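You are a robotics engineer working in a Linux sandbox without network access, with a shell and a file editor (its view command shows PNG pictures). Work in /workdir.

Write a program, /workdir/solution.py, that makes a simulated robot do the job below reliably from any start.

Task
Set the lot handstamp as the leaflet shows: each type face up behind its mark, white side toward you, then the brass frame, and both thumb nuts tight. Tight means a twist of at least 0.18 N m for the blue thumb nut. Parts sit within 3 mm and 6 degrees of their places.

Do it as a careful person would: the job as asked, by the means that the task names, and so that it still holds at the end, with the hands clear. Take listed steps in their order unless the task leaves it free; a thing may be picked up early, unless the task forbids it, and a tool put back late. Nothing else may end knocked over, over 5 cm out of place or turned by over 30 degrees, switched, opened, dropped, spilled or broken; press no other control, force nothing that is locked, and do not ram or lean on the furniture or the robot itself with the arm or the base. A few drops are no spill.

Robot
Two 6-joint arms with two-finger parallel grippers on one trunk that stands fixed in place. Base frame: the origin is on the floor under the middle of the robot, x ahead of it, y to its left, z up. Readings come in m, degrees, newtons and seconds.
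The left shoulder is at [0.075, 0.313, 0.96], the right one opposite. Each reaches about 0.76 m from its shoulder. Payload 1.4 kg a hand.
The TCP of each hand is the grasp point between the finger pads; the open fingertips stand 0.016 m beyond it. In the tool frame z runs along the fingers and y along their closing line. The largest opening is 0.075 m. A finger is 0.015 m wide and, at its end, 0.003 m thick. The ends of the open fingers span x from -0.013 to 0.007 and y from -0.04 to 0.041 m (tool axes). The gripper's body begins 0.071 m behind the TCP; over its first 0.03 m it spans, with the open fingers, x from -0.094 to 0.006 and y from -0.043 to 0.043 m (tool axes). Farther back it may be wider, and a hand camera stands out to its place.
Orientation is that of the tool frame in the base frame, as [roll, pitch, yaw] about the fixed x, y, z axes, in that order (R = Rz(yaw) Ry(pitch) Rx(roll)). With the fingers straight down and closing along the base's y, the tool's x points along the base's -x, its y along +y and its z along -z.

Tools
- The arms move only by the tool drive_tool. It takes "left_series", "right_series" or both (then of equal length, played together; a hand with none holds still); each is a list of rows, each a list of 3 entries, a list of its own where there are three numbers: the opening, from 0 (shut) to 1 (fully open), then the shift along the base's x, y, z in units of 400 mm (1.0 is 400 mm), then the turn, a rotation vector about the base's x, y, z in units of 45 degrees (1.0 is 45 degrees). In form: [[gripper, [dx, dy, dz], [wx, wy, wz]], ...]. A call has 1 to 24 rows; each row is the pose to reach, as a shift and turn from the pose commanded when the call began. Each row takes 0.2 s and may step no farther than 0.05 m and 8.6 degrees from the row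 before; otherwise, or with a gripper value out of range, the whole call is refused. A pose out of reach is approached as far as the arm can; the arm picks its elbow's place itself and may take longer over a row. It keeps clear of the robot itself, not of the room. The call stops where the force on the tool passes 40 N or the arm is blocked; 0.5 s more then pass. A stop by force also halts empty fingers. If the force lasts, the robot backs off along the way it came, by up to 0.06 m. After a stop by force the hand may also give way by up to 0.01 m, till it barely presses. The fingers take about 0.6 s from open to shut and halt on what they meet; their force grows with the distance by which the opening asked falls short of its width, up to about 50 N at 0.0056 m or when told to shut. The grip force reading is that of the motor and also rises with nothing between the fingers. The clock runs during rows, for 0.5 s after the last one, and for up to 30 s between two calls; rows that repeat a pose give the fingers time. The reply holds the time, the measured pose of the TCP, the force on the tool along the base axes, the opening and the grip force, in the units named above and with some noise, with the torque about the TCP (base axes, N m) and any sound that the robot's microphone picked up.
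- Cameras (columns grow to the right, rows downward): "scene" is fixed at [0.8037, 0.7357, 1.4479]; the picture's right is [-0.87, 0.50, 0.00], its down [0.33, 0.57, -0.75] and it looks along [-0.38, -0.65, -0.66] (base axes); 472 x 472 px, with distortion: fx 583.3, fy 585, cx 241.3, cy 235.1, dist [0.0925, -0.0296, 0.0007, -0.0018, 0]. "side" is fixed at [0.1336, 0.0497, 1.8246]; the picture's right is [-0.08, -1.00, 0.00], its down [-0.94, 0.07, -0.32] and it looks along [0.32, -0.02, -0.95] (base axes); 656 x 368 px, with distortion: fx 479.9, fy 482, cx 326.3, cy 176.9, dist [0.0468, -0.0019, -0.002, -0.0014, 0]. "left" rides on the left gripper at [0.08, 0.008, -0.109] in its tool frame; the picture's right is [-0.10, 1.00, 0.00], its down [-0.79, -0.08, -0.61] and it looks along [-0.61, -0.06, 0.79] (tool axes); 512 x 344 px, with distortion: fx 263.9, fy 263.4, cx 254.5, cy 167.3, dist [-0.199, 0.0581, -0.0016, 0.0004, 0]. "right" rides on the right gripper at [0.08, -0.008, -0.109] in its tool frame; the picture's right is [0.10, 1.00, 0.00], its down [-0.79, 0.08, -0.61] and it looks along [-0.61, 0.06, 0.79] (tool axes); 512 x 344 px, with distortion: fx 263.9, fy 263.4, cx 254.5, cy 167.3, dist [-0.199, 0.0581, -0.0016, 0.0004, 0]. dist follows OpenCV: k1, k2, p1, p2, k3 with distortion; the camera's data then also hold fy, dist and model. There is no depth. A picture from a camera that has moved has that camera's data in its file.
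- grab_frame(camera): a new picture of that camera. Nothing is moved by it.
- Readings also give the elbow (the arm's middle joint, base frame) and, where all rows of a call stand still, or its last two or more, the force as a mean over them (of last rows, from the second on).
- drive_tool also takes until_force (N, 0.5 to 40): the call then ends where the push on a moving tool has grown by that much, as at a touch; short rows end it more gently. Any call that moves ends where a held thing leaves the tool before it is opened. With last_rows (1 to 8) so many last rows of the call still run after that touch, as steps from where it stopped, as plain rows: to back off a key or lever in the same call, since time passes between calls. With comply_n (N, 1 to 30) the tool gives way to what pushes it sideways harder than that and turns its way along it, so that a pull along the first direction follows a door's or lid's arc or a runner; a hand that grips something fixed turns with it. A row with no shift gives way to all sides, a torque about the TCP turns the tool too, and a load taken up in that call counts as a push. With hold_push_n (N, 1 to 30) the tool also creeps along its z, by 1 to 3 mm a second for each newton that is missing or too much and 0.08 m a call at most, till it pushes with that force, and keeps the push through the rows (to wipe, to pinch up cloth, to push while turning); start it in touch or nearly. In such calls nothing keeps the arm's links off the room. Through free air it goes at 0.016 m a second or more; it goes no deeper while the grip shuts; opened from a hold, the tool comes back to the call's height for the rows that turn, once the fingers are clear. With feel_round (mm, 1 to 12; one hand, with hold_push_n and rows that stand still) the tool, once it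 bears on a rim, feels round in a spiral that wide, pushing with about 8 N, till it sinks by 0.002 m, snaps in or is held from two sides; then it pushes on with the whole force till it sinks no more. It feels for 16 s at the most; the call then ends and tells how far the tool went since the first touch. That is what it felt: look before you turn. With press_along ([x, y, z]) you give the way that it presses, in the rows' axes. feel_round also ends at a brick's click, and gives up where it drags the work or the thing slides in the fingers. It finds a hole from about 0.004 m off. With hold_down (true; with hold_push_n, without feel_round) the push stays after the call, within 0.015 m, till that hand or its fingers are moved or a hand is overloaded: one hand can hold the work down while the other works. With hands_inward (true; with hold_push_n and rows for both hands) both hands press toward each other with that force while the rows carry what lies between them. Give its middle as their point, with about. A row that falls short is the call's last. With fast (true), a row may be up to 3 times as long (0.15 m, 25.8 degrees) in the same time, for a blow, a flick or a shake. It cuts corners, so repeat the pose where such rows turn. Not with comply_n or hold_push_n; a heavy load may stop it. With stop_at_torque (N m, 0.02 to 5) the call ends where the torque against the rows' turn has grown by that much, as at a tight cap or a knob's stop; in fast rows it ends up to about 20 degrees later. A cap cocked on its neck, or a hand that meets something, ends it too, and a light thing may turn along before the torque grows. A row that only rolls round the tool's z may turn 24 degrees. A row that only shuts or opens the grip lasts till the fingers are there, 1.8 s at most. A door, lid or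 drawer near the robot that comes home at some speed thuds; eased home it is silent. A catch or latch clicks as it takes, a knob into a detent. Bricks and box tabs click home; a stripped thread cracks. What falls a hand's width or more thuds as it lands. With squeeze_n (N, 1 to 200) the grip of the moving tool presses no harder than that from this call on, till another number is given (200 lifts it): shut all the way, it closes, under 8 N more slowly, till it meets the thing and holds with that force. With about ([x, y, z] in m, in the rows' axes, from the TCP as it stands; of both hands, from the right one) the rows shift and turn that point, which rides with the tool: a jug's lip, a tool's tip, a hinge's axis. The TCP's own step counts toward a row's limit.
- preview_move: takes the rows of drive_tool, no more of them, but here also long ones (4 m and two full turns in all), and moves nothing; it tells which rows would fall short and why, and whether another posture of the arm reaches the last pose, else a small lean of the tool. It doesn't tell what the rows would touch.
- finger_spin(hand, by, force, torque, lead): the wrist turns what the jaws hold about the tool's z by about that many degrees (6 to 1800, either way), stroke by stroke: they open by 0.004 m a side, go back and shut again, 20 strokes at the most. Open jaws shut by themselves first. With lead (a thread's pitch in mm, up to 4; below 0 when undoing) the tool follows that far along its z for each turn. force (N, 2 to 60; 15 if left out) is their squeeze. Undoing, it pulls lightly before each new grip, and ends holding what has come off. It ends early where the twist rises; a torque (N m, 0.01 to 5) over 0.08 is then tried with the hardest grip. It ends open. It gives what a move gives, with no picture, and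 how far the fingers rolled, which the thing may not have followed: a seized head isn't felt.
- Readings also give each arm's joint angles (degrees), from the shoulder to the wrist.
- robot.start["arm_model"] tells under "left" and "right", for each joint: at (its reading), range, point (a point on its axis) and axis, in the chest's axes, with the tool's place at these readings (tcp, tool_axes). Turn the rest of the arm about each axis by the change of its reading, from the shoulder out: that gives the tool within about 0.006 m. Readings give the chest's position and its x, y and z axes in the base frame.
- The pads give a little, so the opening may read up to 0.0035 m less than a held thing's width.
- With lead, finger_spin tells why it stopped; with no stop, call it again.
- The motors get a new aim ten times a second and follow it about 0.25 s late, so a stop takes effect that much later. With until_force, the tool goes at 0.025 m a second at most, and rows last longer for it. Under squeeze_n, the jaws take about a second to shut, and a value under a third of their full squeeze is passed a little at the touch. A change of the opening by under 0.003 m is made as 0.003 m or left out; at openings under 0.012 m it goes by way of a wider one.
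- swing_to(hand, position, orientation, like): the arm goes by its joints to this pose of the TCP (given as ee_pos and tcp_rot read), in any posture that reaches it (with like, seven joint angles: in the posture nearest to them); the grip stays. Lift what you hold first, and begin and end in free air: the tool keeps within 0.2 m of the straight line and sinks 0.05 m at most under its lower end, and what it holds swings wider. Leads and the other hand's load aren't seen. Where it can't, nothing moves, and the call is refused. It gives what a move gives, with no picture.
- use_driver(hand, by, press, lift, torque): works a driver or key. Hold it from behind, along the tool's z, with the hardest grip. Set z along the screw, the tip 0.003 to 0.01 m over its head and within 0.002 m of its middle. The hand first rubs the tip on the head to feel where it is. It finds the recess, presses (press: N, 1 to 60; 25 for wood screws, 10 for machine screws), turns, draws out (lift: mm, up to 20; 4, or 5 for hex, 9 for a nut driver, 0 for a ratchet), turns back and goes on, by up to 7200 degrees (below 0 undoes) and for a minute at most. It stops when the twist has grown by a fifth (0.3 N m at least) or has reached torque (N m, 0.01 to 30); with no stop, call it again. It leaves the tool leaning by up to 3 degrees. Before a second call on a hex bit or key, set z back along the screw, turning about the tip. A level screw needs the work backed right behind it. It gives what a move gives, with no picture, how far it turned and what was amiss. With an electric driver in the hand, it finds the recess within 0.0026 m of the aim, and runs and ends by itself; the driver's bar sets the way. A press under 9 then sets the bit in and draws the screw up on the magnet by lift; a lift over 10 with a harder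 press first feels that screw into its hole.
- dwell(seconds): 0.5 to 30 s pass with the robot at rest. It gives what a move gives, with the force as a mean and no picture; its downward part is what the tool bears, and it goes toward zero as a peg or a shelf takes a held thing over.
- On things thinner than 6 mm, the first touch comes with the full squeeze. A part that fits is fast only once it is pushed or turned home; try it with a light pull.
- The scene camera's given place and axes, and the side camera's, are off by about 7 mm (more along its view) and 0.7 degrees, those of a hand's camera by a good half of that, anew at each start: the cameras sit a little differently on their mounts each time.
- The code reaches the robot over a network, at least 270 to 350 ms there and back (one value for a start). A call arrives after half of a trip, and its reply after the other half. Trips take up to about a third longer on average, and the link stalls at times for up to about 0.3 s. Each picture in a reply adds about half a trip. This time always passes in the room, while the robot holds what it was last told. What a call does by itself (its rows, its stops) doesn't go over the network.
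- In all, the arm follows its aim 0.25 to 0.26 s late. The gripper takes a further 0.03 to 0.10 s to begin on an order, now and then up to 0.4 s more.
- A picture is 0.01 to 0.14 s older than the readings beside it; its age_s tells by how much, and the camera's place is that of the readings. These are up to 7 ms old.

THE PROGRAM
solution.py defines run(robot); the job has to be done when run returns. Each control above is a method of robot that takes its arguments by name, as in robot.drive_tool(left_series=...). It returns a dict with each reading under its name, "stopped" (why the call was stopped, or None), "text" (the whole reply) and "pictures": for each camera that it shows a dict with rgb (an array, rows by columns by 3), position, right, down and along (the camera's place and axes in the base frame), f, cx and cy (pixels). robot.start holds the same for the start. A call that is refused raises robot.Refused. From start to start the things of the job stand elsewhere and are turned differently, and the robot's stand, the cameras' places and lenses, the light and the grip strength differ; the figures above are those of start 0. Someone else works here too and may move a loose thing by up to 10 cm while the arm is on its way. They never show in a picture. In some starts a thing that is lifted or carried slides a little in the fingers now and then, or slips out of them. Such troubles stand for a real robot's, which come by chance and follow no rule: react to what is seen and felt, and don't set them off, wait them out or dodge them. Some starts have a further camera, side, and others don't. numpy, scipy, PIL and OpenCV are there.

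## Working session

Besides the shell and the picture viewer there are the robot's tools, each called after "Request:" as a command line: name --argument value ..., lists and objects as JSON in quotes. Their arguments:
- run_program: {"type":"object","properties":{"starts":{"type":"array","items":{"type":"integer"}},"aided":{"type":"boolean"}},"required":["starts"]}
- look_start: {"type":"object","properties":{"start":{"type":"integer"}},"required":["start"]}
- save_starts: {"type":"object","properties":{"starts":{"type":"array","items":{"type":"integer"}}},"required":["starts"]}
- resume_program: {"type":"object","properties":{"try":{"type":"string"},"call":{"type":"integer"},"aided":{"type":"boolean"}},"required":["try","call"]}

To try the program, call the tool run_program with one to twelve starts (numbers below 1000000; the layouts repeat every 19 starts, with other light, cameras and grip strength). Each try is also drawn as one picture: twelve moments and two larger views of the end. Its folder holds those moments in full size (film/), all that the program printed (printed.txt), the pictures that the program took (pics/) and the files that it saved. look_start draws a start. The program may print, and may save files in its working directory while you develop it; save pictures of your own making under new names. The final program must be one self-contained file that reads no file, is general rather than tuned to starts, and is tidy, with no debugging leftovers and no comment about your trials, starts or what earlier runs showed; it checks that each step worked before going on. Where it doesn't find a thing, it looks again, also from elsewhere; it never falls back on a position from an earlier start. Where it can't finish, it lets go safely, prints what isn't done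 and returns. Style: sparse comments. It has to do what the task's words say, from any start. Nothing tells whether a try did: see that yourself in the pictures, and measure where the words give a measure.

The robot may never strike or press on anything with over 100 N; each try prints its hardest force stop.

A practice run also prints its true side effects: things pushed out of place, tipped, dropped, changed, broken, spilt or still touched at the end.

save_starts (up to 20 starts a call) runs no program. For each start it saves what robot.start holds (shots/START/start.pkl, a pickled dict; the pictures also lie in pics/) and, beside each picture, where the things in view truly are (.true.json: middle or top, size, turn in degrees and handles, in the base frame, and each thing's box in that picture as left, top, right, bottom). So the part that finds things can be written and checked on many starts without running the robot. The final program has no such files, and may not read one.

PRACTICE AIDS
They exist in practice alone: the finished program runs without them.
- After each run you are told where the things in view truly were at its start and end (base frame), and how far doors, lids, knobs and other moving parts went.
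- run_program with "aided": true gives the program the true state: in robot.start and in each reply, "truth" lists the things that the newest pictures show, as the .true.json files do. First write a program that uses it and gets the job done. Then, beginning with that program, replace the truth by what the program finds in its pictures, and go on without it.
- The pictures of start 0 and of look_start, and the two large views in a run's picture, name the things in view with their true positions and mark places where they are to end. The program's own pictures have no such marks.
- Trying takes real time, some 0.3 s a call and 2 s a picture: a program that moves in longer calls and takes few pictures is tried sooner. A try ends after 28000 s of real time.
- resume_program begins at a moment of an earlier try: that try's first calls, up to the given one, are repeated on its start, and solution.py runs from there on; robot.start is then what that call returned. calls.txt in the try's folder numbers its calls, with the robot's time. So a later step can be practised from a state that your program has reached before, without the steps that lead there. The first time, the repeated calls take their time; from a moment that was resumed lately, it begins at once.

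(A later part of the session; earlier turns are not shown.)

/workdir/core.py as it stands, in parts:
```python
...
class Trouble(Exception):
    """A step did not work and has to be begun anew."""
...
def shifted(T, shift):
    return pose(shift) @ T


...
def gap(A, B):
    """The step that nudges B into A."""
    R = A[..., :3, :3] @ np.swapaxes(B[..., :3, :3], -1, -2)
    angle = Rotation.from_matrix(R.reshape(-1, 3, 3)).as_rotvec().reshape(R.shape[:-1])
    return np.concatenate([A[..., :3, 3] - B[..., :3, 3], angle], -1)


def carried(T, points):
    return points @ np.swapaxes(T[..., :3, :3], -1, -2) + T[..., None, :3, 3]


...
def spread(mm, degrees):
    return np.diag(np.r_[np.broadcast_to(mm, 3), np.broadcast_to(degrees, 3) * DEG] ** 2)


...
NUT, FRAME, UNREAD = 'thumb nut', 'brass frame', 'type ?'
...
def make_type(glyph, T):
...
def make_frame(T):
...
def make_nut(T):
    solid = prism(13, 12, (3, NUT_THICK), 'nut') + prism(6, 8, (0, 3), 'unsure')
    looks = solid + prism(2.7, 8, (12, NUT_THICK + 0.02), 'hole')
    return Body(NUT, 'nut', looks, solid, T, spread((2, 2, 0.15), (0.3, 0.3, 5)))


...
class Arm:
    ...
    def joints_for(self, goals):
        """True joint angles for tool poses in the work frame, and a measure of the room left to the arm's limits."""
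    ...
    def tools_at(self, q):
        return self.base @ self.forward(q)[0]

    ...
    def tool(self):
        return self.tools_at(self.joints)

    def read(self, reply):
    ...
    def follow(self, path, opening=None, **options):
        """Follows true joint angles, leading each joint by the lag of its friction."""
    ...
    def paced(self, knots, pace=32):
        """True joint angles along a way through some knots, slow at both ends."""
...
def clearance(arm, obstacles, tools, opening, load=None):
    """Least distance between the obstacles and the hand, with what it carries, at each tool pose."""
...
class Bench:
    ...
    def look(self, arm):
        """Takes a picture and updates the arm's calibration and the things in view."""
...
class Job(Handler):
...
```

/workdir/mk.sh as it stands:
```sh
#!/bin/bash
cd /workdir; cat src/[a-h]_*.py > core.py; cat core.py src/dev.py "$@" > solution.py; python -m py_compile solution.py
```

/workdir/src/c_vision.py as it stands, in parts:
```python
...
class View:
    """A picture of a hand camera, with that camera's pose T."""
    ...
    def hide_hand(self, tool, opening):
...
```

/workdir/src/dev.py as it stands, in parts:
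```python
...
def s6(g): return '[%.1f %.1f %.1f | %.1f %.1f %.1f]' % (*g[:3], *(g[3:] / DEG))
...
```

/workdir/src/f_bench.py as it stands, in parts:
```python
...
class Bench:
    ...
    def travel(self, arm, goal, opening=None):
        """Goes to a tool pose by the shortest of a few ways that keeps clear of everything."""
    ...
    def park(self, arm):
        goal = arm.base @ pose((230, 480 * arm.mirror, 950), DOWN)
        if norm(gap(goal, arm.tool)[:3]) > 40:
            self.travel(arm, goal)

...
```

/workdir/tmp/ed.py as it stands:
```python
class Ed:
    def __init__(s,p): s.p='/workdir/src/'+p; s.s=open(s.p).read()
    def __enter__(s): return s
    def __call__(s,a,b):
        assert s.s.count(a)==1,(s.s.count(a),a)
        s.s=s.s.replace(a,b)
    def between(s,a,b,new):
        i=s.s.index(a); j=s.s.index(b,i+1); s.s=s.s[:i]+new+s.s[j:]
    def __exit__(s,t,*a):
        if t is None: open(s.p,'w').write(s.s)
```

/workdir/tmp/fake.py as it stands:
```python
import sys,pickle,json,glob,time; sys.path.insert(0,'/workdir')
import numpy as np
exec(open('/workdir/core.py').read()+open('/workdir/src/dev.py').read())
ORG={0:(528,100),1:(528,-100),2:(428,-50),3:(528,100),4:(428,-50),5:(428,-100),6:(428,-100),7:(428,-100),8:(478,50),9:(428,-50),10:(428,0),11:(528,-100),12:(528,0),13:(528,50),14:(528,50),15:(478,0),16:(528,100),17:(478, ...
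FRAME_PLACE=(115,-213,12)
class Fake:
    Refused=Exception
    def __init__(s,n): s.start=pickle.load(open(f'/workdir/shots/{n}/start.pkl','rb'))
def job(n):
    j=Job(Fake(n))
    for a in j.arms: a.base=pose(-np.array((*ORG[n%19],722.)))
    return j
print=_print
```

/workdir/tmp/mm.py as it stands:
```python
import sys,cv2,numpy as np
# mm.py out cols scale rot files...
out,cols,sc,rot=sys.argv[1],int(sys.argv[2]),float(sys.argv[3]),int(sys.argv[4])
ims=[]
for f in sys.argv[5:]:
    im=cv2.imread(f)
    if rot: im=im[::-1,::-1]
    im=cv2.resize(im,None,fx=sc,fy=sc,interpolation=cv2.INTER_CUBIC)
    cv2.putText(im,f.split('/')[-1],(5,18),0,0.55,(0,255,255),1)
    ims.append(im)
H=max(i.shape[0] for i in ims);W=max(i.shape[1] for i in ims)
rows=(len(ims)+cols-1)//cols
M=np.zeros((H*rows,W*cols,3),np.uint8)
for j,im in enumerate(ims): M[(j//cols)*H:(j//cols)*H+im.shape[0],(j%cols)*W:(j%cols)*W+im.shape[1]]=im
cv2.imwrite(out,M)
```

```bash
cd /workdir; PYTHONPATH=tmp python - <<'E'
from ed import Ed
with Ed('f_bench.py') as rep:
    rep.between('''    def travel(self''','''    def park(self''','''    def travel(self, arm, goal, opening=None):
        """Goes to a tool pose by a low and short way that keeps clear of everything."""
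        obstacles, ends = self.obstacles(), np.array([arm.tool, goal])
        load = carried(arm.grip, arm.held.outline) if arm.held else None
        at_ends = clearance(arm, obstacles, ends, opening or arm.opening, load)
        if arm.joints_for(goal)[1] < 2 or at_ends[1] < 0:
            raise Trouble('a pose is out of the %s hand\\'s reach' % arm.side)

        def tried(vias):
            q, room = arm.joints_for(np.array([*vias, goal]))
            path = arm.paced(np.vstack([arm.joints, q[:-1][room[:-1] > 3], q[-1]]))
            tools = arm.tools_at(path)
            needed = (at_ends - 1.5 + 0.2 * norm(tools[:, None, :3, 3] - ends[:, :3, 3], axis=-1)).min(1).clip(max=14)
            return (clearance(arm, obstacles, tools, opening or arm.opening, load) - needed).min(), path, vias

        def ways():
            for level, front in itertools.product((0, 92, 120, 150), (np.inf, 5, -35, -80, -130)):
                rises = np.maximum(level - ends[:, 2, 3], 0)
                # Beside the leaflet the way bends outward.
                outer = [shifted(T, (-0.25 * rise, -15 * (T[0, 3] > 60 > front), rise)) for T, rise in zip(ends, rises)]
                inner = [shifted(T, X * min(front - T[0, 3], 0)) for T in outer]
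                yield outer[0], *inner, outer[1]
            for _ in range(80):
                yield [shifted(T, self.rng.normal(0, 18, 3)) for T in best[2]]

        best = -np.inf,
        for vias in ways():
            best = max(best, tried(vias), key=by_first)
            if best[0] >= 0:
                break
        if best[0] < -6:
            raise Trouble('no free way for the %s hand' % arm.side)
        arm.follow(best[1], opening)

''')
E
./mk.sh; cat tmp/dry.py; grep -n -B12 -A6 "Trouble" runs/050_start176/trace.txt | grep -v "offset type" | cut -c1-200 | head -90
```

```text
exec(open('/workdir/tmp/fake.py').read())
import copy
CK=[f[5:] for f in sorted(glob.glob("runs/0[34]*/c2[0-9].ck")) if f[5:8]>="036"]
def things(n):
    out={}
    for f in glob.glob(f'shots/{n}/pics/*.true.json'):
        for t in json.load(open(f))['things']: out[(t['name'],tuple(t['centre']))]=t
    return list(out.values())
def k_follow(self,path,opening=None,**k):
    for q in path: 
        room=self.joints_for(self.tools_at(q))[1] if False else 0
    DRY['bend']=min(DRY['bend'],path[:,2].min()/DEG); DRY['rows']+=len(path)
    DRY['lim']=min(DRY['lim'],np.minimum(path-self.error(path)-self.limits[0],self.limits[1]-path+self.error(path)).min()/DEG)
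    self.reading=self.aim=path[-1]-self.error(path[-1])
    if opening is not None: self.opening=self.asked=opening
    self.carry(); return True
def k_open(self,o,rows=2,**k):
    self.asked=o; self.opening=o or (self.way.width if self.held else DRY['width']); return True
Arm.follow=k_follow; Arm.set_opening=k_open; Arm.aim_anew=lambda s:None; Arm.unload=lambda s:setattr(s,'burden',0)
DRY={}
class Dry(Job):
    def look(s,arm):
        s.found={b:(50,.9) for b in s.bodies}
    def take_stock(s,arm,*a):
        s.look(arm)
        for b in s.loose(): b.sure=True
    def pick(s,arm,body,grip):
        DRY['width']=grip.width; DRY['log'].append('%s%s %s'%(body.name.split()[-1],arm.side[0],gs(grip))); super().pick(arm,body,grip)
    def put(s,arm,spot):
        b=arm.held; super().put(arm,spot); b.T=nudged(spot,np.r_[s.rng.normal(0,1.5,2),0,0,0,s.rng.normal(0,1.5*DEG)]); DRY['puts']+=1
    def work(s,arm,poses,pace):
        super().work(arm,poses,pace); T=s.slot_place(len(s.line),s.side); arm.slide(T@inv(arm.grip)); DRY['seatbend']=min(DRY['seatbend'],arm.joints[2]/DEG)
    def offset(s,b): return 0.
    def ease_down(s,arm,goal,ledges):
        T=s.block.T@goal@inv(arm.grip); s.travel(arm,shifted(T,Z*(ledges[0][0]+23))); arm.slide(T)
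    def fit_nut(s,stud):
        if stud not in s.nuts: s.start_nut(stud)
        seat=np.array([0,stud,NUT_SEAT]); arm,tilt,first,last=s.strokes_for(seat); s.use(arm); DRY['log'].append('stroke%s%d/%d'%(arm.side[0],tilt,first-last))
        T=pose(seat)@nut_grip(first,tilt); s.travel(arm,shifted(T,Z*36),NUT_OPENING); arm.slide(T); s.tight.add(stud); arm.slide(shifted(T,Z*35))
    def survey(s):
        for arm in s.arms:
            rack=np.r_[RACK_PLACES[RACK_PLACES[:,1]*arm.mirror>0].mean(0),FACE]
            s.view_from(rack-30*arm.mirror*Y,150,[arm],spare=40,opening=30); s.view_from(rack,70,[arm])
        s.find(FRAME); s.view_from(BLOCK_TOP*Z,60)
def dry(n,seed,move=0):
    rng=np.random.default_rng(seed); ck=CK[seed%len(CK)]; m=int(ck.split('start')[1].split('/')[0])%19
    old=resume(Fake(m),ck); j=Dry(Fake(n)); j.rng=rng; org=np.array((*ORG[n%19],722.))
    for a,o in zip(j.arms,old.arms):
        a.base=pose(np.array((*ORG[m],722.))-org)@o.base; a.errors=o.errors.copy(); a.mount=o.mount
    for t in things(n):
        c=np.array(t['centre'])*1000-org; nm=t['name']
        if nm.endswith(' type'): b=make_type(NAMES[nm[:-5]],yawed((*c[:2],0),t['yaw']+90))
        elif 'nut' in nm: b=make_nut(yawed((*c[:2],0),rng.uniform(0,30)))
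        elif 'frame' in nm and 'brass' in nm: b=make_frame(yawed((*c[:2],12),0))
        else: continue
        b.T=nudged(b.T,np.r_[rng.normal(0,.5,2),0,0,0,rng.normal(0,1*DEG)]); j.bodies.append(b)
    have=[b.name for b in j.bodies]
    for g,p in zip('L2E9473',RACK_PLACES):
        if 'type '+g not in have: j.bodies.append(make_type(g,pose((*p,0))))
    if FRAME not in have: j.bodies.append(make_frame(yawed(FRAME_PLACE,0)))
    moved=[]
    for _ in range(move):
        b=rng.choice([b for b in j.loose() if b.kind!='type' or b.name[-1] in LINE])
        for _ in range(200):
            d=rng.uniform(-100,100,2); 
            if not 30<norm(d)<100: continue
            T=b.T.copy(); T[:2,3]+=d; ok=False
            for z in (0,TABLE):
                T[2,3]=z; pts=carried(T,b.outline); tops=Boxes(j.board.solid.placed(pose())).tops(pts)
                if abs(tops-z).max()<.1 and j.is_borne(pts) and j.obstacles(b).distance(pts[pts[:,2]>z+2.5]+3*Z).min()>4: ok=True; break
            if ok: b.T=T.copy(); moved.append(short(b)); break
    DRY.update(bend=99,lim=99,seatbend=99,rows=0,puts=0,log=[]); TRACE.clear(); t=time.process_time(); out=[]
    global print; print=lambda *a: out.append(' '.join(map(str,a)))
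    try: j.do(); j.leave()
    except Trouble as e: out.append('STOPPED %s'%e)
    print=_print
    print(n,ORG[n%19],'seed',seed,'side',j.side,'puts',DRY['puts'],'rows',DRY['rows'],'bend %.0f seat %.0f lim %.1f cpu %.0f'%(DRY['bend'],DRY['seatbend'],DRY['lim'],time.process_time()-t),*moved,*collections.Counter(out).items(),flush=True)
    if V: print('   ',' | '.join(DRY['log']))
    return j
V=0
if __name__=='__main__':
    V=int(sys.argv[1]); move=int(sys.argv[2]); s0=int(sys.argv[3])
    for i,n in enumerate(map(int,sys.argv[4:])): dry(n,s0+i,move)
37-    k019 r t126 0.94 [-0.2 0.4 -0.4 | 0.0 0.1 0.1] block:94/403 3:85/32 held [-56.2 2.5 43.8 | 0.8 0.0 -29.4]  TRUE[ 0.3 -0.3  0.4] y0 t0/1
38-    k020 r t129 0.92 [1.5 0.4 -2.2 | 0.1 -0.1 -0.2] block:92/283 3:87/41 held [-2.1 45.1 57.5 | -0.2 3.9 -0.2]  TRUE[-0.1 -1.2  0.8] y0 t4/4
39-    k021 r t132 0.88 [-0.0 0.1 -0.7 | 0.1 0.1 0.0] block:87/285 3:93/35 held [-3.1 45.3 32.1 | -0.1 4.2 -0.1]  TRUE[-0.2 -0.3  1.2] y0 t4/4
40-     work [-0.3 48.0 15.8 | -0.1 4.6 -0.2] F[-0.3, -0.3, 3.2] M[0.01, 0.0, 0.0] o15.4 f17
41-     work [0.9 51.0 15.2 | -0.6 0.1 -0.1] F[0.3, -0.9, 0.2] M[-0.03, 0.01, 0.01] o15.4 f17
42-    k022 r t142 0.87 [-0.2 -0.4 -0.2 | 0.1 0.1 0.1] block:85/312 3:56/21 held [0.2 50.3 15.1 | -1.3 0.5 -0.1]  TRUE[-0.3 -0.7  1.2] y0 t2/1
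43-    k023 r t146 0.85 [-0.4 0.3 0.1 | -0.1 -0.0 0.1] block:92/217 3:69/68  
45-done add_type clock 146 cpu 11
46-checkpoint c63 call 63
47-  pick left type 9[-45.5 305.6 -0.0 | -0.2 -0.0 1.9] y-90 t20 c1.8
48-    k024 l t156 0.31 FAILED [0.0 0.0 0.0 | 0.0 0.0 0.0]   
49:>> Trouble: unseen
50-  clear_hand
51-     send 5 [-46.7 306.2 121.0 | -15.6 -15.6 -86.9] F[-0.3, 0.5, -0.9] M[0.03, -0.02, 0.04] o29.4 f0
52-  check_line
53-  view_from [-0.3 49.3 46.7] 50
54-    k025 l t168 0.82 [0.8 1.1 0.1 | 0.0 -0.1 -0.1] block:88/379  
56-  pick left type 9[-45.5 305.6 -0.0 | -0.2 -0.0 1.9] y-90 t20 c2.7
57-    k026 l t173 0.35 FAILED [0.0 0.0 0.0 | 0.0 0.0 0.0]   
58:>> Trouble: unseen
59-  clear_hand
60-     send 5 [-46.2 304.1 120.5 | -15.4 -15.9 -87.0] F[-0.7, -0.5, -0.8] M[0.01, -0.03, 0.0] o30.4 f0
61-  check_line
62-  view_from [-0.3 49.8 46.7] 50
63-    k027 l t185 0.85 [0.6 -0.5 0.2 | -0.1 -0.1 -0.1] block:90/420  
65-  pick left type 9[-45.5 305.6 -0.0 | -0.2 -0.0 1.9] y-90 t25 c3.2
66-    k028 l t191 0.37 FAILED [0.0 0.0 0.0 | 0.0 0.0 0.0]   
67:>> Trouble: unseen
68-  clear_hand
69-     send 5 [-47.3 304.7 120.1 | -19.5 -19.6 -86.6] F[0.5, -0.4, -0.5] M[0.0, 0.01, 0.02] o30.4 f0
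70-  check_line
71-  view_from [-0.3 49.6 46.7] 50
72-    k029 r t208 0.89 [-1.4 0.5 0.7 | -0.2 -0.2 -0.0] block:90/478  
74-  pick left type 9[-45.5 305.6 -0.0 | -0.2 -0.0 1.9] y-90 t30 c3.8
75-    k030 l t218 0.37 FAILED [0.0 0.0 0.0 | 0.0 0.0 0.0]   
76:>> Trouble: unseen
77-  clear_hand
78-     send 5 [-46.1 305.2 119.3 | -23.4 -23.5 -85.9] F[0.3, -0.6, -1.6] M[-0.01, -0.01, -0.05] o30.4 f0
79-  check_line
80-  view_from [-0.3 49.6 46.7] 50
81-    k031 l t231 0.86 [-0.6 0.5 -0.6 | 0.2 0.1 0.1] block:91/382  
83-  pick left type 9[-45.5 305.6 -0.0 | -0.2 -0.0 1.9] y-90 t20 c1.8
84-    k032 l t236 0.35 FAILED [0.0 0.0 0.0 | 0.0 0.0 0.0]   
85:>> Trouble: unseen
86-  clear_hand
87-     send 5 [-47.4 306.0 120.6 | -15.5 -15.6 -87.2] F[-1.3, -0.2, -0.9] M[0.0, -0.05, 0.0] o30.1 f0
88-  check_line
89-  view_from [-0.3 49.4 46.7] 50
90-    k033 r t253 0.89 [0.3 -0.2 0.1 | -0.0 -0.1 0.1] block:90/479  
92-  pick right type 9[-45.5 305.6 -0.0 | -0.2 -0.0 1.9] y90 t40 c5.2
93-    k034 r t259 0.69 [0.9 -1.2 -1.1 | -0.3 -0.2 -0.0] E:78/77 9:42/86  
94-    k035 r t261 0.71 [1.3 -0.8 0.1 | 0.0 -0.0 -0.1] E:85/106 9:30/80 5:50/104  
95:>> Trouble: the type 9 is not where it was
96-  clear_hand
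97-     send 4 [-44.7 293.0 93.4 | 31.9 -30.8 87.7] F[-0.6, -1.4, -0.2] M[-0.04, -0.03, 0.01] o29.9 f0
98-  check_line
99-  view_from [-0.2 49.5 46.7] 50
100-    k036 r t269 0.84 [-1.7 3.0 0.2 | 0.2 0.0 0.3] block:91/450  
--
139-    k056 l t388 0.77 [0.3 1.1 -0.5 | 0.0 0.1 0.1] block:67/81 E:70/136 L:59/44 7:94/47 4:84/42  
140-    k057 l t391 0.75 [-0.1 -0.5 -0.3 | -0.0 0.1 -0.1] block:87/71 7:90/64 held [15.2 216.9 43.8 | -0.3 0.2 0.0]  TRUE[-0.3 -0.   0.4] y-0 t0/0
141-    k058 l t399 0.79 [0.4 1.0 0.1 | 0.1 -0.1 0.1] block:89/220 9:59/48 2:58/69 7:87/73 held [-2.8 5.3 60.0 | 0.1 4.3 0.1]  TRUE[0.5 0.7 0.3] y-0 t4/4
142-    k059 l t402 0.82 [-0.2 -0.2 -0.4 | 0.0 -0.2 -0.0] block:89/235 9:72/51 2:70/46 3:66/54 7:79/59 held [-1.7 4.8 32.0 | 0.2 3.4 -0.0]  TRUE[0.6 0.3 0.3] y0 t4/3
143-     work [-0.1 7.1 17.1 | -0.3 4.3 -0.2] F[1.3, -1.0, 1.6] M[0.06, -0.01, -0.05] o15.4 f17
144-     work [0.5 8.0 15.8 | -1.2 -0.0 -0.0] F[2.4, -2.3, 1.1] M[0.01, 0.02, 0.0] o15.4 f17
145-    k060 l t415 0.77 [-0.0 -0.2 0.2 | 0.0 -0.1 -0.1] block:82/214 9:65/52 2:87/16 3:75/72 7:78/29 held [0.4 8.3 16.3 | -1.3 -0.1 0.1]  TRUE[ 0.6  0.3 -0. ] y-0 t1/1
146-    k061 l t419 0.80 [-0.2 -0.6 -1.0 | -0.0 -0.0 0.0] block:85/343 9:69/49 2:73/47 3:69/46 7:59/57  
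148-done add_type clock 419 cpu 6
149-checkpoint c177 call 177
150-  pick right type 4[17.0 158.0 0.4 | 0.3 -0.0 -93.2] y90 t30 c3.8
151:>> Trouble: no free way for the left hand
152-  clear_hand
153-     send 4 [-1.3 11.7 124.9 | -20.4 -19.3 -88.1] F[0.8, 0.6, -0.7] M[0.0, -0.02, 0.04] o24.6 f0
154-  check_line
155-  view_from [-0.2 28.6 46.7] 50
156-    k062 l t428 0.86 [0.6 -0.3 -0.7 | 0.2 0.1 0.1] block:88/343  
```

```bash
cd /workdir; python tmp/mm.py tmp/o.png 2 0.7 0 runs/050_start176/k024.jpg runs/050_start176/k030.jpg runs/050_start176/k035.jpg runs/050_start177/k02[3-9].jpg; grep -n -A3 "pick left type 9" runs/050_start17[78]/trace.txt | cut -c1-200; sed -n 1,263p src/c_vision.py
```

```text
runs/050_start177/trace.txt:50:  pick left type 9[-44.8 305.1 -0.0 | 0.1 -0.1 0.0] y-90 t25 c3.2
runs/050_start177/trace.txt-51-    k025 l t160 0.71 [1.1 2.2 2.1 | -0.2 -0.1 0.4] block:3/17 9:79/82  
runs/050_start177/trace.txt-52-    k026 l t163 0.67 [0.0 0.1 0.6 | 0.0 -0.0 0.0] block:58/12 E:81/58 9:83/86 5:82/112  
runs/050_start177/trace.txt-53-     send 2 [-45.3 303.9 36.7 | -19.4 -19.5 -88.4] F[0.9, 0.8, -0.1] M[-0.01, 0.02, -0.02] o15.1 f17
--
runs/050_start178/trace.txt:159:  pick left type 9[-45.0 304.9 -0.1 | -0.1 -0.0 -0.2] y-90 t0 c0.0
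runs/050_start178/trace.txt-160-    k078 l t505 0.63 [0.1 -0.6 1.9 | -0.1 0.1 0.2] 9:56/55  
runs/050_start178/trace.txt-161-    k079 l t508 0.59 [-1.2 0.7 0.4 | -0.1 0.2 0.1] E:76/69 9:68/77 5:76/72  
runs/050_start178/trace.txt-162-     send 2 [-46.2 306.7 37.8 | -0.3 0.3 -89.9] F[0.6, -1.4, -0.1] M[0.03, 0.03, -0.01] o15.4 f20
# ------------------------------------------------------------------ vision

CONTRAST = np.array([[1 / 3, 1 / 3, 1 / 3], [2.5, 0, -2.5], [-2, 4, -2]])


class View:
    """A picture of a hand camera, with that camera's pose T."""

    def __init__(self, picture, T):
        self.T = T
        self.rgb = np.asarray(picture['rgb'])
        self.smooth = cv2.GaussianBlur(self.rgb.astype(np.float32), (0, 0), 0.5)
        self.focal = np.array([picture['f'], picture.get('fy', picture['f'])], float)
        self.centre = np.array([picture['cx'], picture['cy']], float)
        self.dist = np.array(picture.get('dist', np.zeros(5)), float)
        self.hidden = np.zeros(self.rgb.shape[:2], np.uint8)

    @property
    def place(self):
        return self.T[:3, 3]

    def project(self, points):
        p = (points - self.place) @ self.T[:3, :3]
        xy = p[..., :2] / np.maximum(p[..., 2:], 1)
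        xy = xy / np.maximum(norm(xy, axis=-1, keepdims=True) / 3, 1)
        x, y = xy[..., 0], xy[..., 1]
        k1, k2, p1, p2, k3 = self.dist
        r = x * x + y * y
        g = 1 + r * (k1 + r * (k2 + r * k3))
        return np.stack([x * g + 2 * p1 * x * y + p2 * (r + 2 * x * x),
                         y * g + 2 * p2 * x * y + p1 * (r + 2 * y * y)], -1) * self.focal + self.centre

    def rays(self, pixels):
        flat = ((np.asarray(pixels, float) - self.centre) / self.focal).reshape(-1, 1, 2)
        xy = cv2.undistortPointsIter(flat, np.eye(3), self.dist, None, None, (3, 30, 1e-9))[:, 0]
        return unit(np.c_[xy, np.ones(len(xy))]) @ self.T[:3, :3].T

    def on_level(self, pixels, z):
        rays = self.rays(pixels)
        return self.place + rays * ((z - self.place[2]) / np.minimum(rays[:, 2], -1e-3))[:, None]

    def shows(self, points, margin=4):
        uv = np.round(self.project(points)).astype(int)
        size = np.array(self.hidden.shape[::-1])
        inside = ((uv >= margin) & (uv < size - margin)).all(-1)
        uv = np.clip(uv, 0, size - 1)
        ahead = (points - self.place) @ self.T[:3, 2] > 30
        return inside & ahead & (self.hidden[uv[..., 1], uv[..., 0]] == 0)

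    def hide_hand(self, tool, opening):
        fingers = finger_points(opening, np.linspace(16.5, -71, 22), 6)
        palm = np.array(list(itertools.product(np.linspace(-94, 6, 9), np.linspace(-60, 60, 9), (-64, -100))))
        near = [fingers[(fingers[:, 1] * s > 0) & (np.abs(fingers[:, 2] - z) < 6.5)]
                for s in (-1, 1) for z in np.arange(12, -70, -7)]
        for points in near + [palm]:
            hull = cv2.convexHull(np.round(self.project(carried(tool, points))).astype(np.int32))
            cv2.fillConvexPoly(self.hidden, hull, 1)
        self.hidden = cv2.dilate(self.hidden, np.ones((5, 5), np.uint8))

    def sample(self, uv, image=None):
        uv = uv.astype(np.float32)
        return cv2.remap(self.smooth if image is None else image, uv[..., 0], uv[..., 1], cv2.INTER_CUBIC,
                         borderMode=cv2.BORDER_REPLICATE)

    def across(self, points, tangents):
        """Pixels of edge points, the edges' normals there, and pixels moved per mm."""
        uv = self.project(points)
        motion = np.stack([self.project(points + 0.01 * axis) - uv for axis in np.eye(3)], 1) / 0.01
        along = unit(np.einsum('nk,nkj->nj', tangents, motion))
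        normal = np.c_[-along[:, 1], along[:, 0]]
        return uv, normal, np.einsum('nkj,nj->nk', motion, normal)

    def seek(self, uv, normal, expected, shiny, reach):
        """Offsets along the normals to edges of the expected contrast, and their weights."""
        steps = np.arange(-reach - 2, reach + 2.01, 0.5)
        line = uv[:, None] + steps[None, :, None] * normal[:, None]
        side = np.c_[normal[:, 1], -normal[:, 0]][:, None]
        profile = sum(self.sample(line + k * side) for k in (-1, 0, 1)) / 3
        logs = np.log(np.maximum(profile, 0) + 8)
        found = (logs[:, 6:] - logs[:, :-6]) @ CONTRAST.T
        alike = (unit(found) * unit(expected)[:, None]).sum(2) > 0.4
        same_hue = (unit(found[..., 1:]) * unit(expected[:, 1:])[:, None]).sum(2) > 0.6
        good = (norm(found, axis=2) > 0.12) & (alike | (shiny != 0)[:, None] & same_hue | (shiny[:, None] * found[..., 0] > 0.7))
        slope = norm(profile[:, 4:-2] - profile[:, 2:-4], axis=2)
        before, here, after = slope[:, :-2], slope[:, 1:-1], slope[:, 2:]
        peak = (here >= before) & (here > after) & (here > 4) & good[:, 1:-1]
        offset = steps[4:-4] + 0.25 * (after - before) / np.maximum(2 * here - before - after, 1e-6)
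        merit = np.minimum(here / (slope.max(1, keepdims=True) + 1e-6), 0.6)
        merit = np.where(peak, merit * np.exp(-0.85 * np.minimum((offset / reach) ** 2, 9)), 0)
        each, best = np.arange(len(uv)), merit.argmax(1)
        weight = (merit[each, best] > 0) * np.minimum(here[each, best] / 25, 1)
        offset = np.where(weight > 0, offset[each, best], reach)
        middle = len(steps) // 2
        self.lit = profile[:, middle - 4:middle + 5].max((1, 2)) > 32
        return offset, weight


class Edges:
    """Points on those edges of some bodies that should show in a view."""

    def __init__(self, view, bodies, spacing=3.0, only=None):
        self.bodies = bodies
        wanted = np.array([only is None or body in only for body in bodies])
        scene = Boxes([b for body in bodies for b in body.looks.placed(body.T)])
        owner = np.repeat(np.arange(len(bodies)), [12 * len(body.looks) for body in bodies])
        ends = carried(scene.T, scene.half[:, None] * CORNERS)[:, BOX_EDGES].reshape(-1, 2, 3)
        start, span = ends[:, 0], ends[:, 1] - ends[:, 0]
        length = norm(span, axis=1)
        nearest = np.clip(((view.place - start) * span).sum(1) / length ** 2, 0, 1)
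        distance = norm(start + span * nearest[:, None] - view.place, axis=1)
        count = np.minimum(length / distance * view.focal[0] / (spacing * (1 + (length > 30))), 70).astype(int)
        count *= wanted[owner] & ~np.isin(scene.material, [TABLE_TOP, UNSURE]).repeat(12)
        edge = np.repeat(np.arange(len(count)), count)
        part = (np.arange(len(edge)) - np.repeat(np.cumsum(count) - count, count) + 0.5) / count[edge]
        points, tangents, owner = start[edge] + span[edge] * part[:, None], unit(span[edge]), owner[edge]
        for i in np.flatnonzero(wanted):
            printed = bodies[i].print_edges
            points = np.vstack([points, carried(bodies[i].T, printed[:, 0])])
            tangents = np.vstack([tangents, printed[:, 1] @ bodies[i].T[:3, :3].T])
            owner = np.r_[owner, np.full(len(printed), i)]
        some = np.flatnonzero(view.shows(points))
        sight = points[some] - view.place
        some = some[scene.cast(view.place, unit(sight))[0] > norm(sight, axis=1) - 0.4]
        rays = unit(points[some] - view.place)
        aside = unit(np.cross(rays, tangents[some]))
        colours, kinds = [], []
        for pixels in (-1.3, -0.15, 0.15, 1.3):
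            reach, first, normal = scene.cast(view.place, rays + aside * pixels / view.focal[0])
            colours.append(LOG_COLOURS[scene.material[first], (normal[:, 2] < 0.7).astype(int)])
            kinds.append(np.where(np.isfinite(reach), scene.material[first], UNSURE))
        colours, kinds = np.array(colours), np.array(kinds)
        expected = (colours[3] - colours[0]) @ CONTRAST.T
        expected[some >= len(edge)] = X
        keep = ((kinds[0] == kinds[1]) & (kinds[2] == kinds[3]) & (kinds != UNSURE).all(0)
                & (norm(colours[0] - colours[1], axis=1) < 0.6) & (norm(colours[2] - colours[3], axis=1) < 0.6)
                & (norm(expected, axis=1) > 0.45))
        some = some[keep]
        self.owner, self.expected = owner[some], expected[keep]
        self.shiny = (np.dot((-1, 0, 0, 1), kinds == METAL) * (kinds != BLACK).all(0))[keep]
        self.slack = (1 + (kinds == RED).any(0))[keep]
        back = inv(np.array([body.T for body in bodies]))[self.owner]
        self.points = carried(back, points[some, None])[:, 0]
        self.tangents = (back[:, :3, :3] @ tangents[some, :, None])[..., 0]

    def __len__(self):
        return len(self.owner)

    def measure(self, view, poses, reach):
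        """Offsets, weights, points, and each offset's change per mm that its point moves."""
        T = poses[self.owner]
        points = carried(T, self.points[:, None])[:, 0]
        uv, normal, rate = view.across(points, (T[:, :3, :3] @ self.tangents[..., None])[..., 0])
        return *view.seek(uv, normal, self.expected, self.shiny, reach), points, rate


EDGE_WEIGHT = 2.5


def share_of(fits, lit, rate):
    """How many edge points could be judged, and the share that fit in the worse direction."""
    judged = fits | lit
    tells = unit(rate[:, :2]) ** 2
    return judged.sum(), ((fits @ tells + 2 * fits.sum() / max(judged.sum(), 1)) / (judged @ tells + 2)).min()


def align(view, edges, expected, doubt, reaches):
    """Moves the camera alone onto the edges; gives the share of them that fit."""
    poses = np.array([body.T for body in edges.bodies])
    for reach in reaches:
        offset, weight, points, rate = edges.measure(view, poses, reach)
        weight = EDGE_WEIGHT * weight / (1 + (offset / (0.3 * reach)) ** 2) * min(1, (3 / reach) ** 2)
        J = -np.c_[rate, np.cross(points - view.place, rate)]
        view.T = nudged(view.T, solve(J.T @ (J * weight[:, None]) + inv(doubt),
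                                      J.T @ (weight * offset) + solve(doubt, gap(expected, view.T))))
    return share_of(np.abs(offset) < edges.slack, view.lit, rate)[1]


def adjust(view, edges, expected, doubt, reaches):
    """Fits camera and bodies together.

    Gives the camera's doubt and, for each body in view, its pose, its doubt, how
    many of its edge points were tried and the share that fit.
    """
    seen = np.unique(edges.owner)
    poses = np.array([body.T for body in edges.bodies])
    column = 6 + 6 * np.searchsorted(seen, edges.owner)[:, None] + np.arange(6)
    held = np.array([body.holder is not None for body in edges.bodies])
    before, first = poses.copy(), view.T.copy()
    for reach in reaches:
        offset, weight, points, rate = edges.measure(view, poses, reach)
        weight = EDGE_WEIGHT * weight / (1 + (offset / (0.3 * reach)) ** 2) * min(1, (3 / reach) ** 2)
        J = np.zeros((len(edges), 6 + 6 * len(seen)))
        J[:, :6] = -np.c_[rate, np.cross(points - view.place, rate)] * ~held[edges.owner, None]
        own = np.c_[rate, np.cross(points - poses[edges.owner, :3, 3], rate)]
        np.put_along_axis(J, column, own, 1)
        H, g = J.T @ (J * weight[:, None]), J.T @ (weight * offset)
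        ride = view.T @ inv(first)
        priors = [(doubt, gap(expected, view.T))]
        priors += [(edges.bodies[i].doubt, gap(ride @ before[i] if held[i] else before[i], poses[i])) for i in seen]
        for k, (prior, pull) in enumerate(priors):
            part = slice(6 * k, 6 * k + 6)
            H[part, part] += inv(prior)
            g[part] += solve(prior, pull)
        step = solve(H, g).reshape(-1, 6)
        ride = nudged(view.T, step[0]) @ inv(view.T)
        view.T = ride @ view.T
        for i, own_step in zip(seen, step[1:]):
            poses[i] = nudged(poses[i], own_step)
            if held[i]:
                poses[i] = ride @ poses[i]
    C = inv(H)
    fits = np.abs(offset) < edges.slack
    found = {edges.bodies[i]: (poses[i], C[6 * k:6 * k + 6, 6 * k:6 * k + 6],
                               *share_of(*(a[edges.owner == i] for a in (fits, view.lit, rate))))
             for k, i in enumerate(seen, 1)}
    return C[:6, :6], found


def learn_marks(view, block):
    """Edge points of the marks printed along the slot, each with its tangent."""
    x, y = np.meshgrid(np.arange(-20.5, -14, 1.5), np.arange(-55, 55, 0.1), indexing='ij')
    points = np.stack([x, y, np.full_like(x, BLOCK_TOP)], -1)
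    placed = carried(block.T, points)
    shade = np.log(np.maximum(view.sample(view.project(placed)).mean(-1), 1))
    slope = np.roll(shade, -4, 1) - np.roll(shade, 4, 1)
    steep = cv2.GaussianBlur(np.abs(slope), (9, 1), 0)
    peak = (steep >= cv2.dilate(steep, np.ones((1, 11)))) & (steep > 0.2) & view.shows(placed) & (np.abs(y) < 54)
    return np.stack([points[peak], -np.sign(slope[peak])[:, None] * X], 1)


def fit_mount(shots, mount, mirror, rng):
    """Finds the camera's true place on the hand from the outlines of the fingers."""
    doubt = spread((3.5, 2.5, 4.5), 0.25)

    def outline(opening):
        points, tangents = [], []
        for corners, s in zip(FINGER_OUTLINES, (-mirror, mirror)):
            corners = corners * (1, s, 1) + (0, s * opening / 2, 0)
            for a, b, n in zip(corners, corners[1:], (24, 14, 2, 5, 24)):
                points.append(a + (b - a) * (np.arange(n)[:, None] + 1.5) / (n + 2))
                tangents.append(np.tile(unit(b - a) * s, (n, 1)))
        return np.vstack(points), np.vstack(tangents)

    def refine(T, reaches):
        for reach in reaches:
            H, g, score = inv(doubt), solve(doubt, gap(mount, T)), 0
            for view, opening in shots:
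                view.T = T
                points, tangents = outline(opening)
                uv, normal, rate = view.across(points, tangents)
                brighter = np.tile(CONTRAST @ (1, 0.95, 0.8), (len(uv), 1))
                offset, weight = view.seek(uv, normal, brighter, np.zeros(len(uv)), reach)
                weight = weight / (1 + (offset / (0.3 * reach)) ** 2) * (uv[:, 1] < 250)
                J = -np.c_[rate, np.cross(points - view.place, rate)]
                H, g = H + 4 * J.T @ (J * weight[:, None]), g + 4 * J.T @ (weight * offset)
                score += weight.mean() / len(shots)
            T = nudged(T, solve(H, g))
        return score, T

    tries = [refine(shifted(mount, rng.normal(0, (3, 2, 4))), (8, 5, 3, 2)) for _ in range(25)]
    return refine(max(tries, key=lambda t: t[0])[1], (2, 2))
```

```bash
cd /workdir; python tmp/mm.py tmp/o.png 2 0.7 0 runs/050_start176/k024.jpg runs/050_start176/k030.jpg runs/050_start176/k035.jpg runs/050_start177/k025.jpg; sed -n 100,112p runs/050_start176/trace.txt | cut -c1-200
```

```text
    k036 r t269 0.84 [-1.7 3.0 0.2 | 0.2 0.0 0.3] block:91/450  
  offset type 3[-0.3 49.5 16.0 | -0.0 0.0 0.0] -> -0.1
  view_from [-45.4 305.7  18.7] 55
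    k037 l t279 0.71 [-1.4 -1.9 2.5 | -0.4 -0.2 0.0] block:79/134  
  pick left type 9[-45.0 304.9 -0.0 | -0.2 -0.0 1.8] y-90 t25 c2.3
    k038 l t286 0.41 [1.3 0.7 -0.7 | -0.4 -0.2 0.1] block:9/127 9:72/71  
    k039 l t292 0.42 [0.3 1.6 -0.2 | -0.1 0.1 0.3] block:8/113 E:76/47 9:83/80 5:80/108  
     send 2 [-44.5 304.8 37.1 | -19.0 -20.2 -87.0] F[0.3, 0.0, -0.5] M[0.01, 0.01, 0.02] o15.4 f17
    k040 l t300 0.62 [-0.5 1.1 -0.6 | 0.1 0.1 0.1] E:80/20 9:89/51 5:85/115  
    k041 l t303 0.59 [-0.0 -0.4 -0.2 | -0.0 -0.0 -0.1] block:0/1 9:93/61 held [-44.5 304.8 45.3 | 0.6 -0.6 1.6]  TRUE[-0.3  0.4 -0.1] y-1 t1/1
    k042 l t310 0.85 [-0.5 0.1 -2.3 | 0.3 -0.3 -0.0] block:89/263 9:93/81 3:67/64 held [-3.9 31.5 57.0 | 0.5 4.0 -0.1]  TRUE[0.7 1.7 1.3] y0 t4/4
    k043 l t312 0.81 [0.1 0.7 0.3 | 0.1 -0.2 -0.1] block:81/230 9:66/68 3:55/43 held [-1.6 34.1 33.4 | 0.3 3.6 0.1]  TRUE[0.5 1.  0.9] y-0 t4/4
     work [-0.5 34.6 17.3 | -0.4 4.7 -0.1] F[0.4, -1.1, 2.3] M[0.05, -0.02, -0.01] o15.4 f16
```

View /workdir/tmp/o.png

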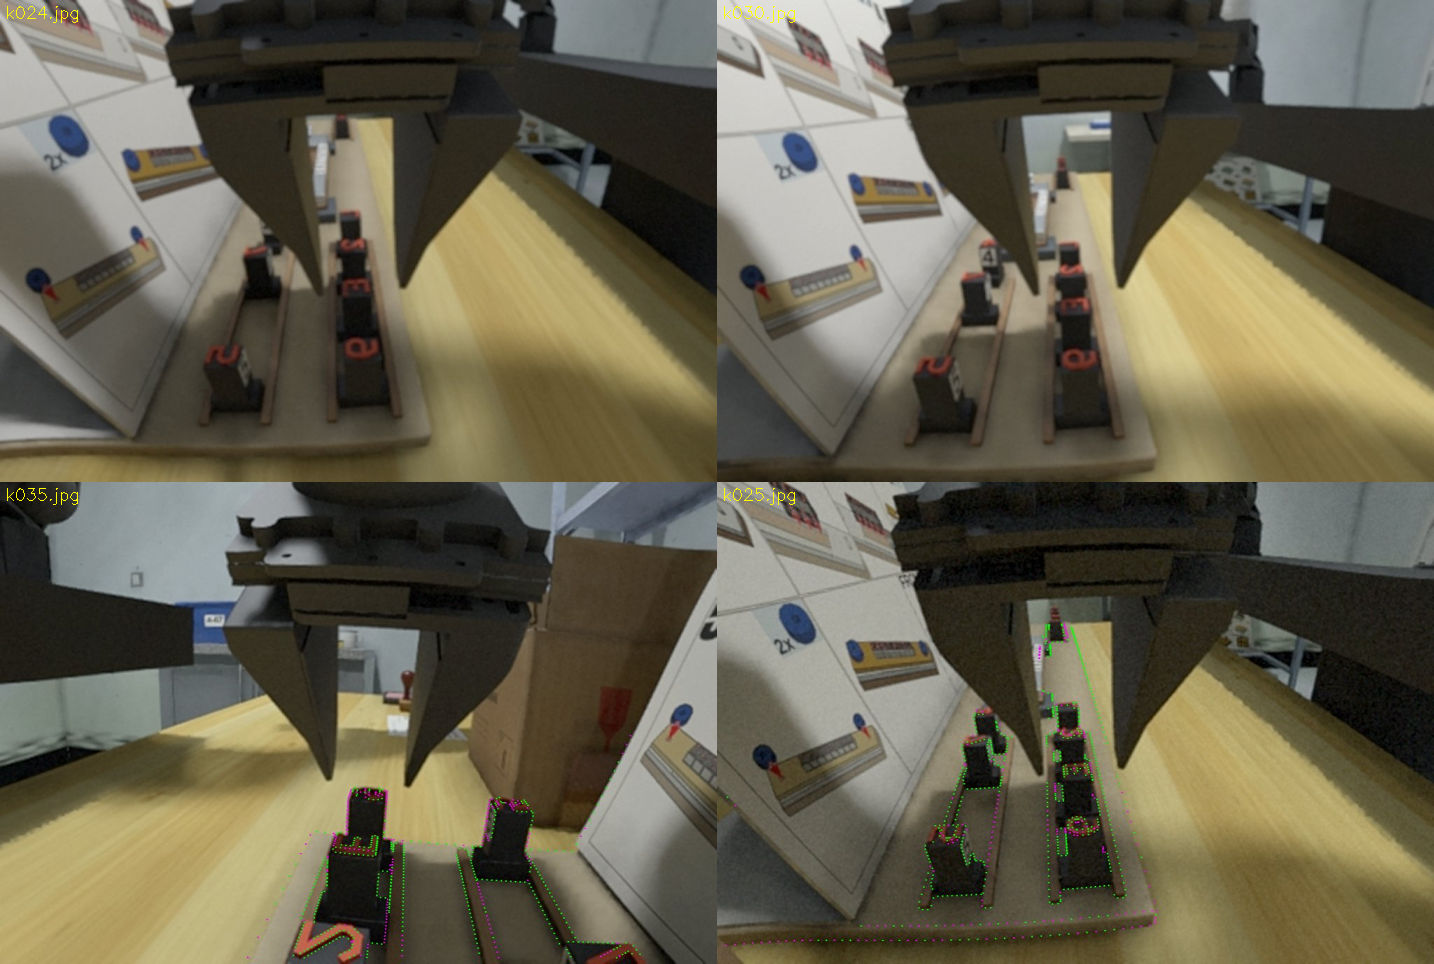

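```bash
cd /workdir; PYTHONPATH=tmp python - <<'E'
from ed import Ed
with Ed('c_vision.py') as rep:
    rep("""            printed = bodies[i].print_edges
""","""            sight = carried(bodies[i].T, bodies[i].print_edges[:, 0]) - view.place
            printed = bodies[i].print_edges[view.focal[0] * norm(np.cross(sight, Y), axis=1) > 0.8 * (sight ** 2).sum(1)]
""")
E
./mk.sh; cat > tmp/relook.py <<'E'
exec(open('/workdir/tmp/fake.py').read())
class StubArm:
    held=None
    def __init__(s,p): s.p=p; s.mount=p['mount']; s.side=p['side']; s.opening=p['opening']; s.tint=p['tint']; s.tool=p['tool']; s.extra=0; s.grip=s.anchor=s.taken=p['grip']
    def picture(s):
        v=View(s.p['pic'],s.tool@s.mount); v.hide_hand(s.tool,s.opening); return v
    def camera_doubt(s): return s.p['doubt']+s.extra*spread(4,1)+1e-9*np.eye(6)
    def distrust(s): s.extra+=1
    def learn(s,T,d): s.tool=T@inv(s.mount)
    def carry(s): pass
def load(f):
    p=pickle.load(open(f,'rb')); j=Job.__new__(Job); j.rng=np.random.default_rng(0); j.found={}; j.last_seen={}; j.line=[]; j.frame=None; j.bodies=[]; arm=StubArm(p)
    for name,T,doubt,held,seated in p['bodies']:
        b={'board':make_board,'block':make_block,'leaflet':make_leaflet}[name]() if name in('board','block','leaflet') else make_type(name[-1],T) if name.startswith('type') else make_nut(T) if name==NUT else make_frame(T)
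        b.T,b.doubt,b.seated,b.sure=T,doubt,seated,True
        if held: b.holder=arm; arm.held=b
        j.bodies.append(b)
    j.board,j.block=j.bodies[:2]; j.block.print_edges=p['marks']
    return j,arm,p
if __name__=='__main__':
    for f in sys.argv[1:]:
        j,arm,p=load(f+'.pkl')
        try: j.look(arm)
        except Unseen: pass
        print(f,'%.2f'%j.share,s6(gap(arm.tool,p['tool'])),' '.join('%s:%d/%d'%(b.name.split()[-1],100*x[1],x[0]) for b,x in j.found.items()))
E
python tmp/relook.py runs/050_start176/k0{24,26,28,30,32,34,35,38,39}; echo; cat runs/05*/trace.txt runs/049*/trace.txt | awk '/^    k[0-9]/{print $4}' | sort -n | awk '{a[NR]=$1} END{print NR, a[int(NR*.002)], a[int(NR*.01)], a[int(NR*.05)], a[int(NR*.5)]}'; grep -H "^    k[0-9]* . t[0-9]* 0.[0-4]" runs/05*/trace.txt runs/049*/trace.txt | grep -v 176 | cut -c1-170
```

```text
runs/050_start176/k024 0.53 [-0.0 -0.2 1.5 | -0.8 -0.5 -0.1] board:29/352 block:38/30 ?:23/10 E:95/54 9:71/76 2:78/43 L:44/40 7:67/46 F:100/5 1:100/1 5:86/74
runs/050_start176/k026 0.53 [-0.7 -0.9 0.8 | -0.8 -0.4 0.0] board:37/361 block:56/41 ?:3/12 E:91/55 9:63/80 2:78/44 L:45/38 7:65/46 F:73/6 1:49/2 5:84/75
runs/050_start176/k028 0.54 [-1.7 -0.7 0.6 | -0.7 -0.1 0.2] board:31/385 block:52/31 ?:14/20 E:85/55 9:71/69 2:73/38 L:49/35 7:69/47 4:100/11 O:100/1 F:100/7 1:100/2 T:100/3 5:79/87
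runs/050_start176/k030 0.61 [-0.9 -0.2 1.8 | -0.8 -0.3 0.2] board:40/356 block:68/35 leaflet:100/1 ?:38/22 E:94/46 9:82/76 2:66/25 L:42/31 7:81/55 4:68/23 O:100/1 F:100/5 1:100/2 T:100/3 5:78/105
runs/050_start176/k032 0.55 [-1.0 -0.9 0.9 | -0.8 -0.5 0.1] board:36/361 block:51/33 ?:10/13 E:83/48 9:72/75 2:78/41 L:45/43 7:65/46 4:100/1 F:100/5 1:100/2 5:83/75
runs/050_start176/k034 0.69 [0.9 -1.2 -1.1 | -0.3 -0.2 -0.0] board:84/138 leaflet:47/17 E:78/77 9:42/86 5:59/105
runs/050_start176/k035 0.71 [1.3 -0.8 0.1 | 0.0 -0.0 -0.1] board:79/211 leaflet:64/14 E:79/106 9:30/80 2:87/64 7:91/31 5:50/104
runs/050_start176/k038 0.65 [1.3 0.8 -0.7 | -0.5 -0.2 0.1] board:38/378 block:56/42 leaflet:100/2 E:97/45 9:73/73 2:80/33 L:49/37 7:76/51 4:100/12 O:100/1 F:100/5 1:100/2 T:100/3 5:72/87
runs/050_start176/k039 0.64 [0.3 1.6 -0.2 | -0.1 0.1 0.3] board:43/365 block:57/35 E:73/47 9:84/80 2:55/27 L:60/35 7:87/46 O:100/1 F:100/7 1:100/3 T:100/3 5:80/108

3005 0.37 0.55 0.65 0.79
runs/050_start180/trace.txt:    k030 l t161 0.43 [0.3 2.1 2.2 | -0.5 -0.4 0.3] block:13/92 9:62/84  
runs/050_start180/trace.txt:    k031 l t165 0.43 [-0.4 -0.2 -0.0 | -0.1 -0.1 -0.1] block:7/77 E:81/62 9:63/81 5:85/109  
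runs/050_start180/trace.txt:    k128 r t1093 0.49 [-0.6 3.8 1.0 | 0.5 -1.3 -0.0] block:100/13 nut:87/56  
runs/050_start186/trace.txt:    k098 r t561 0.44 [-1.2 1.9 1.2 | 0.0 -0.4 0.3] block:19/425  
runs/049_start163/trace.txt:    k039 r t233 0.42 [0.5 -2.2 -0.3 | -0.1 0.2 -0.4] block:36/113 9:70/29 3:12/82 held [0.1 35.0 15.7 | -2.1 0.5 -0.4]  TRUE[0.7 0.4 0.6] y1 t
runs/049_start165/trace.txt:    k004 r t24 0.32 FAILED [0.0 0.0 0.0 | 0.0 0.0 0.0]   
runs/049_start165/trace.txt:    k095 l t632 0.49 [0.4 -0.5 1.1 | 0.0 0.1 0.0] E:69/80 9:61/85 5:71/78  
runs/049_start165/trace.txt:    k096 l t641 0.46 [-0.6 0.7 0.6 | 0.2 0.2 -0.0] E:85/39 9:72/47 3:55/65 5:66/108  
```

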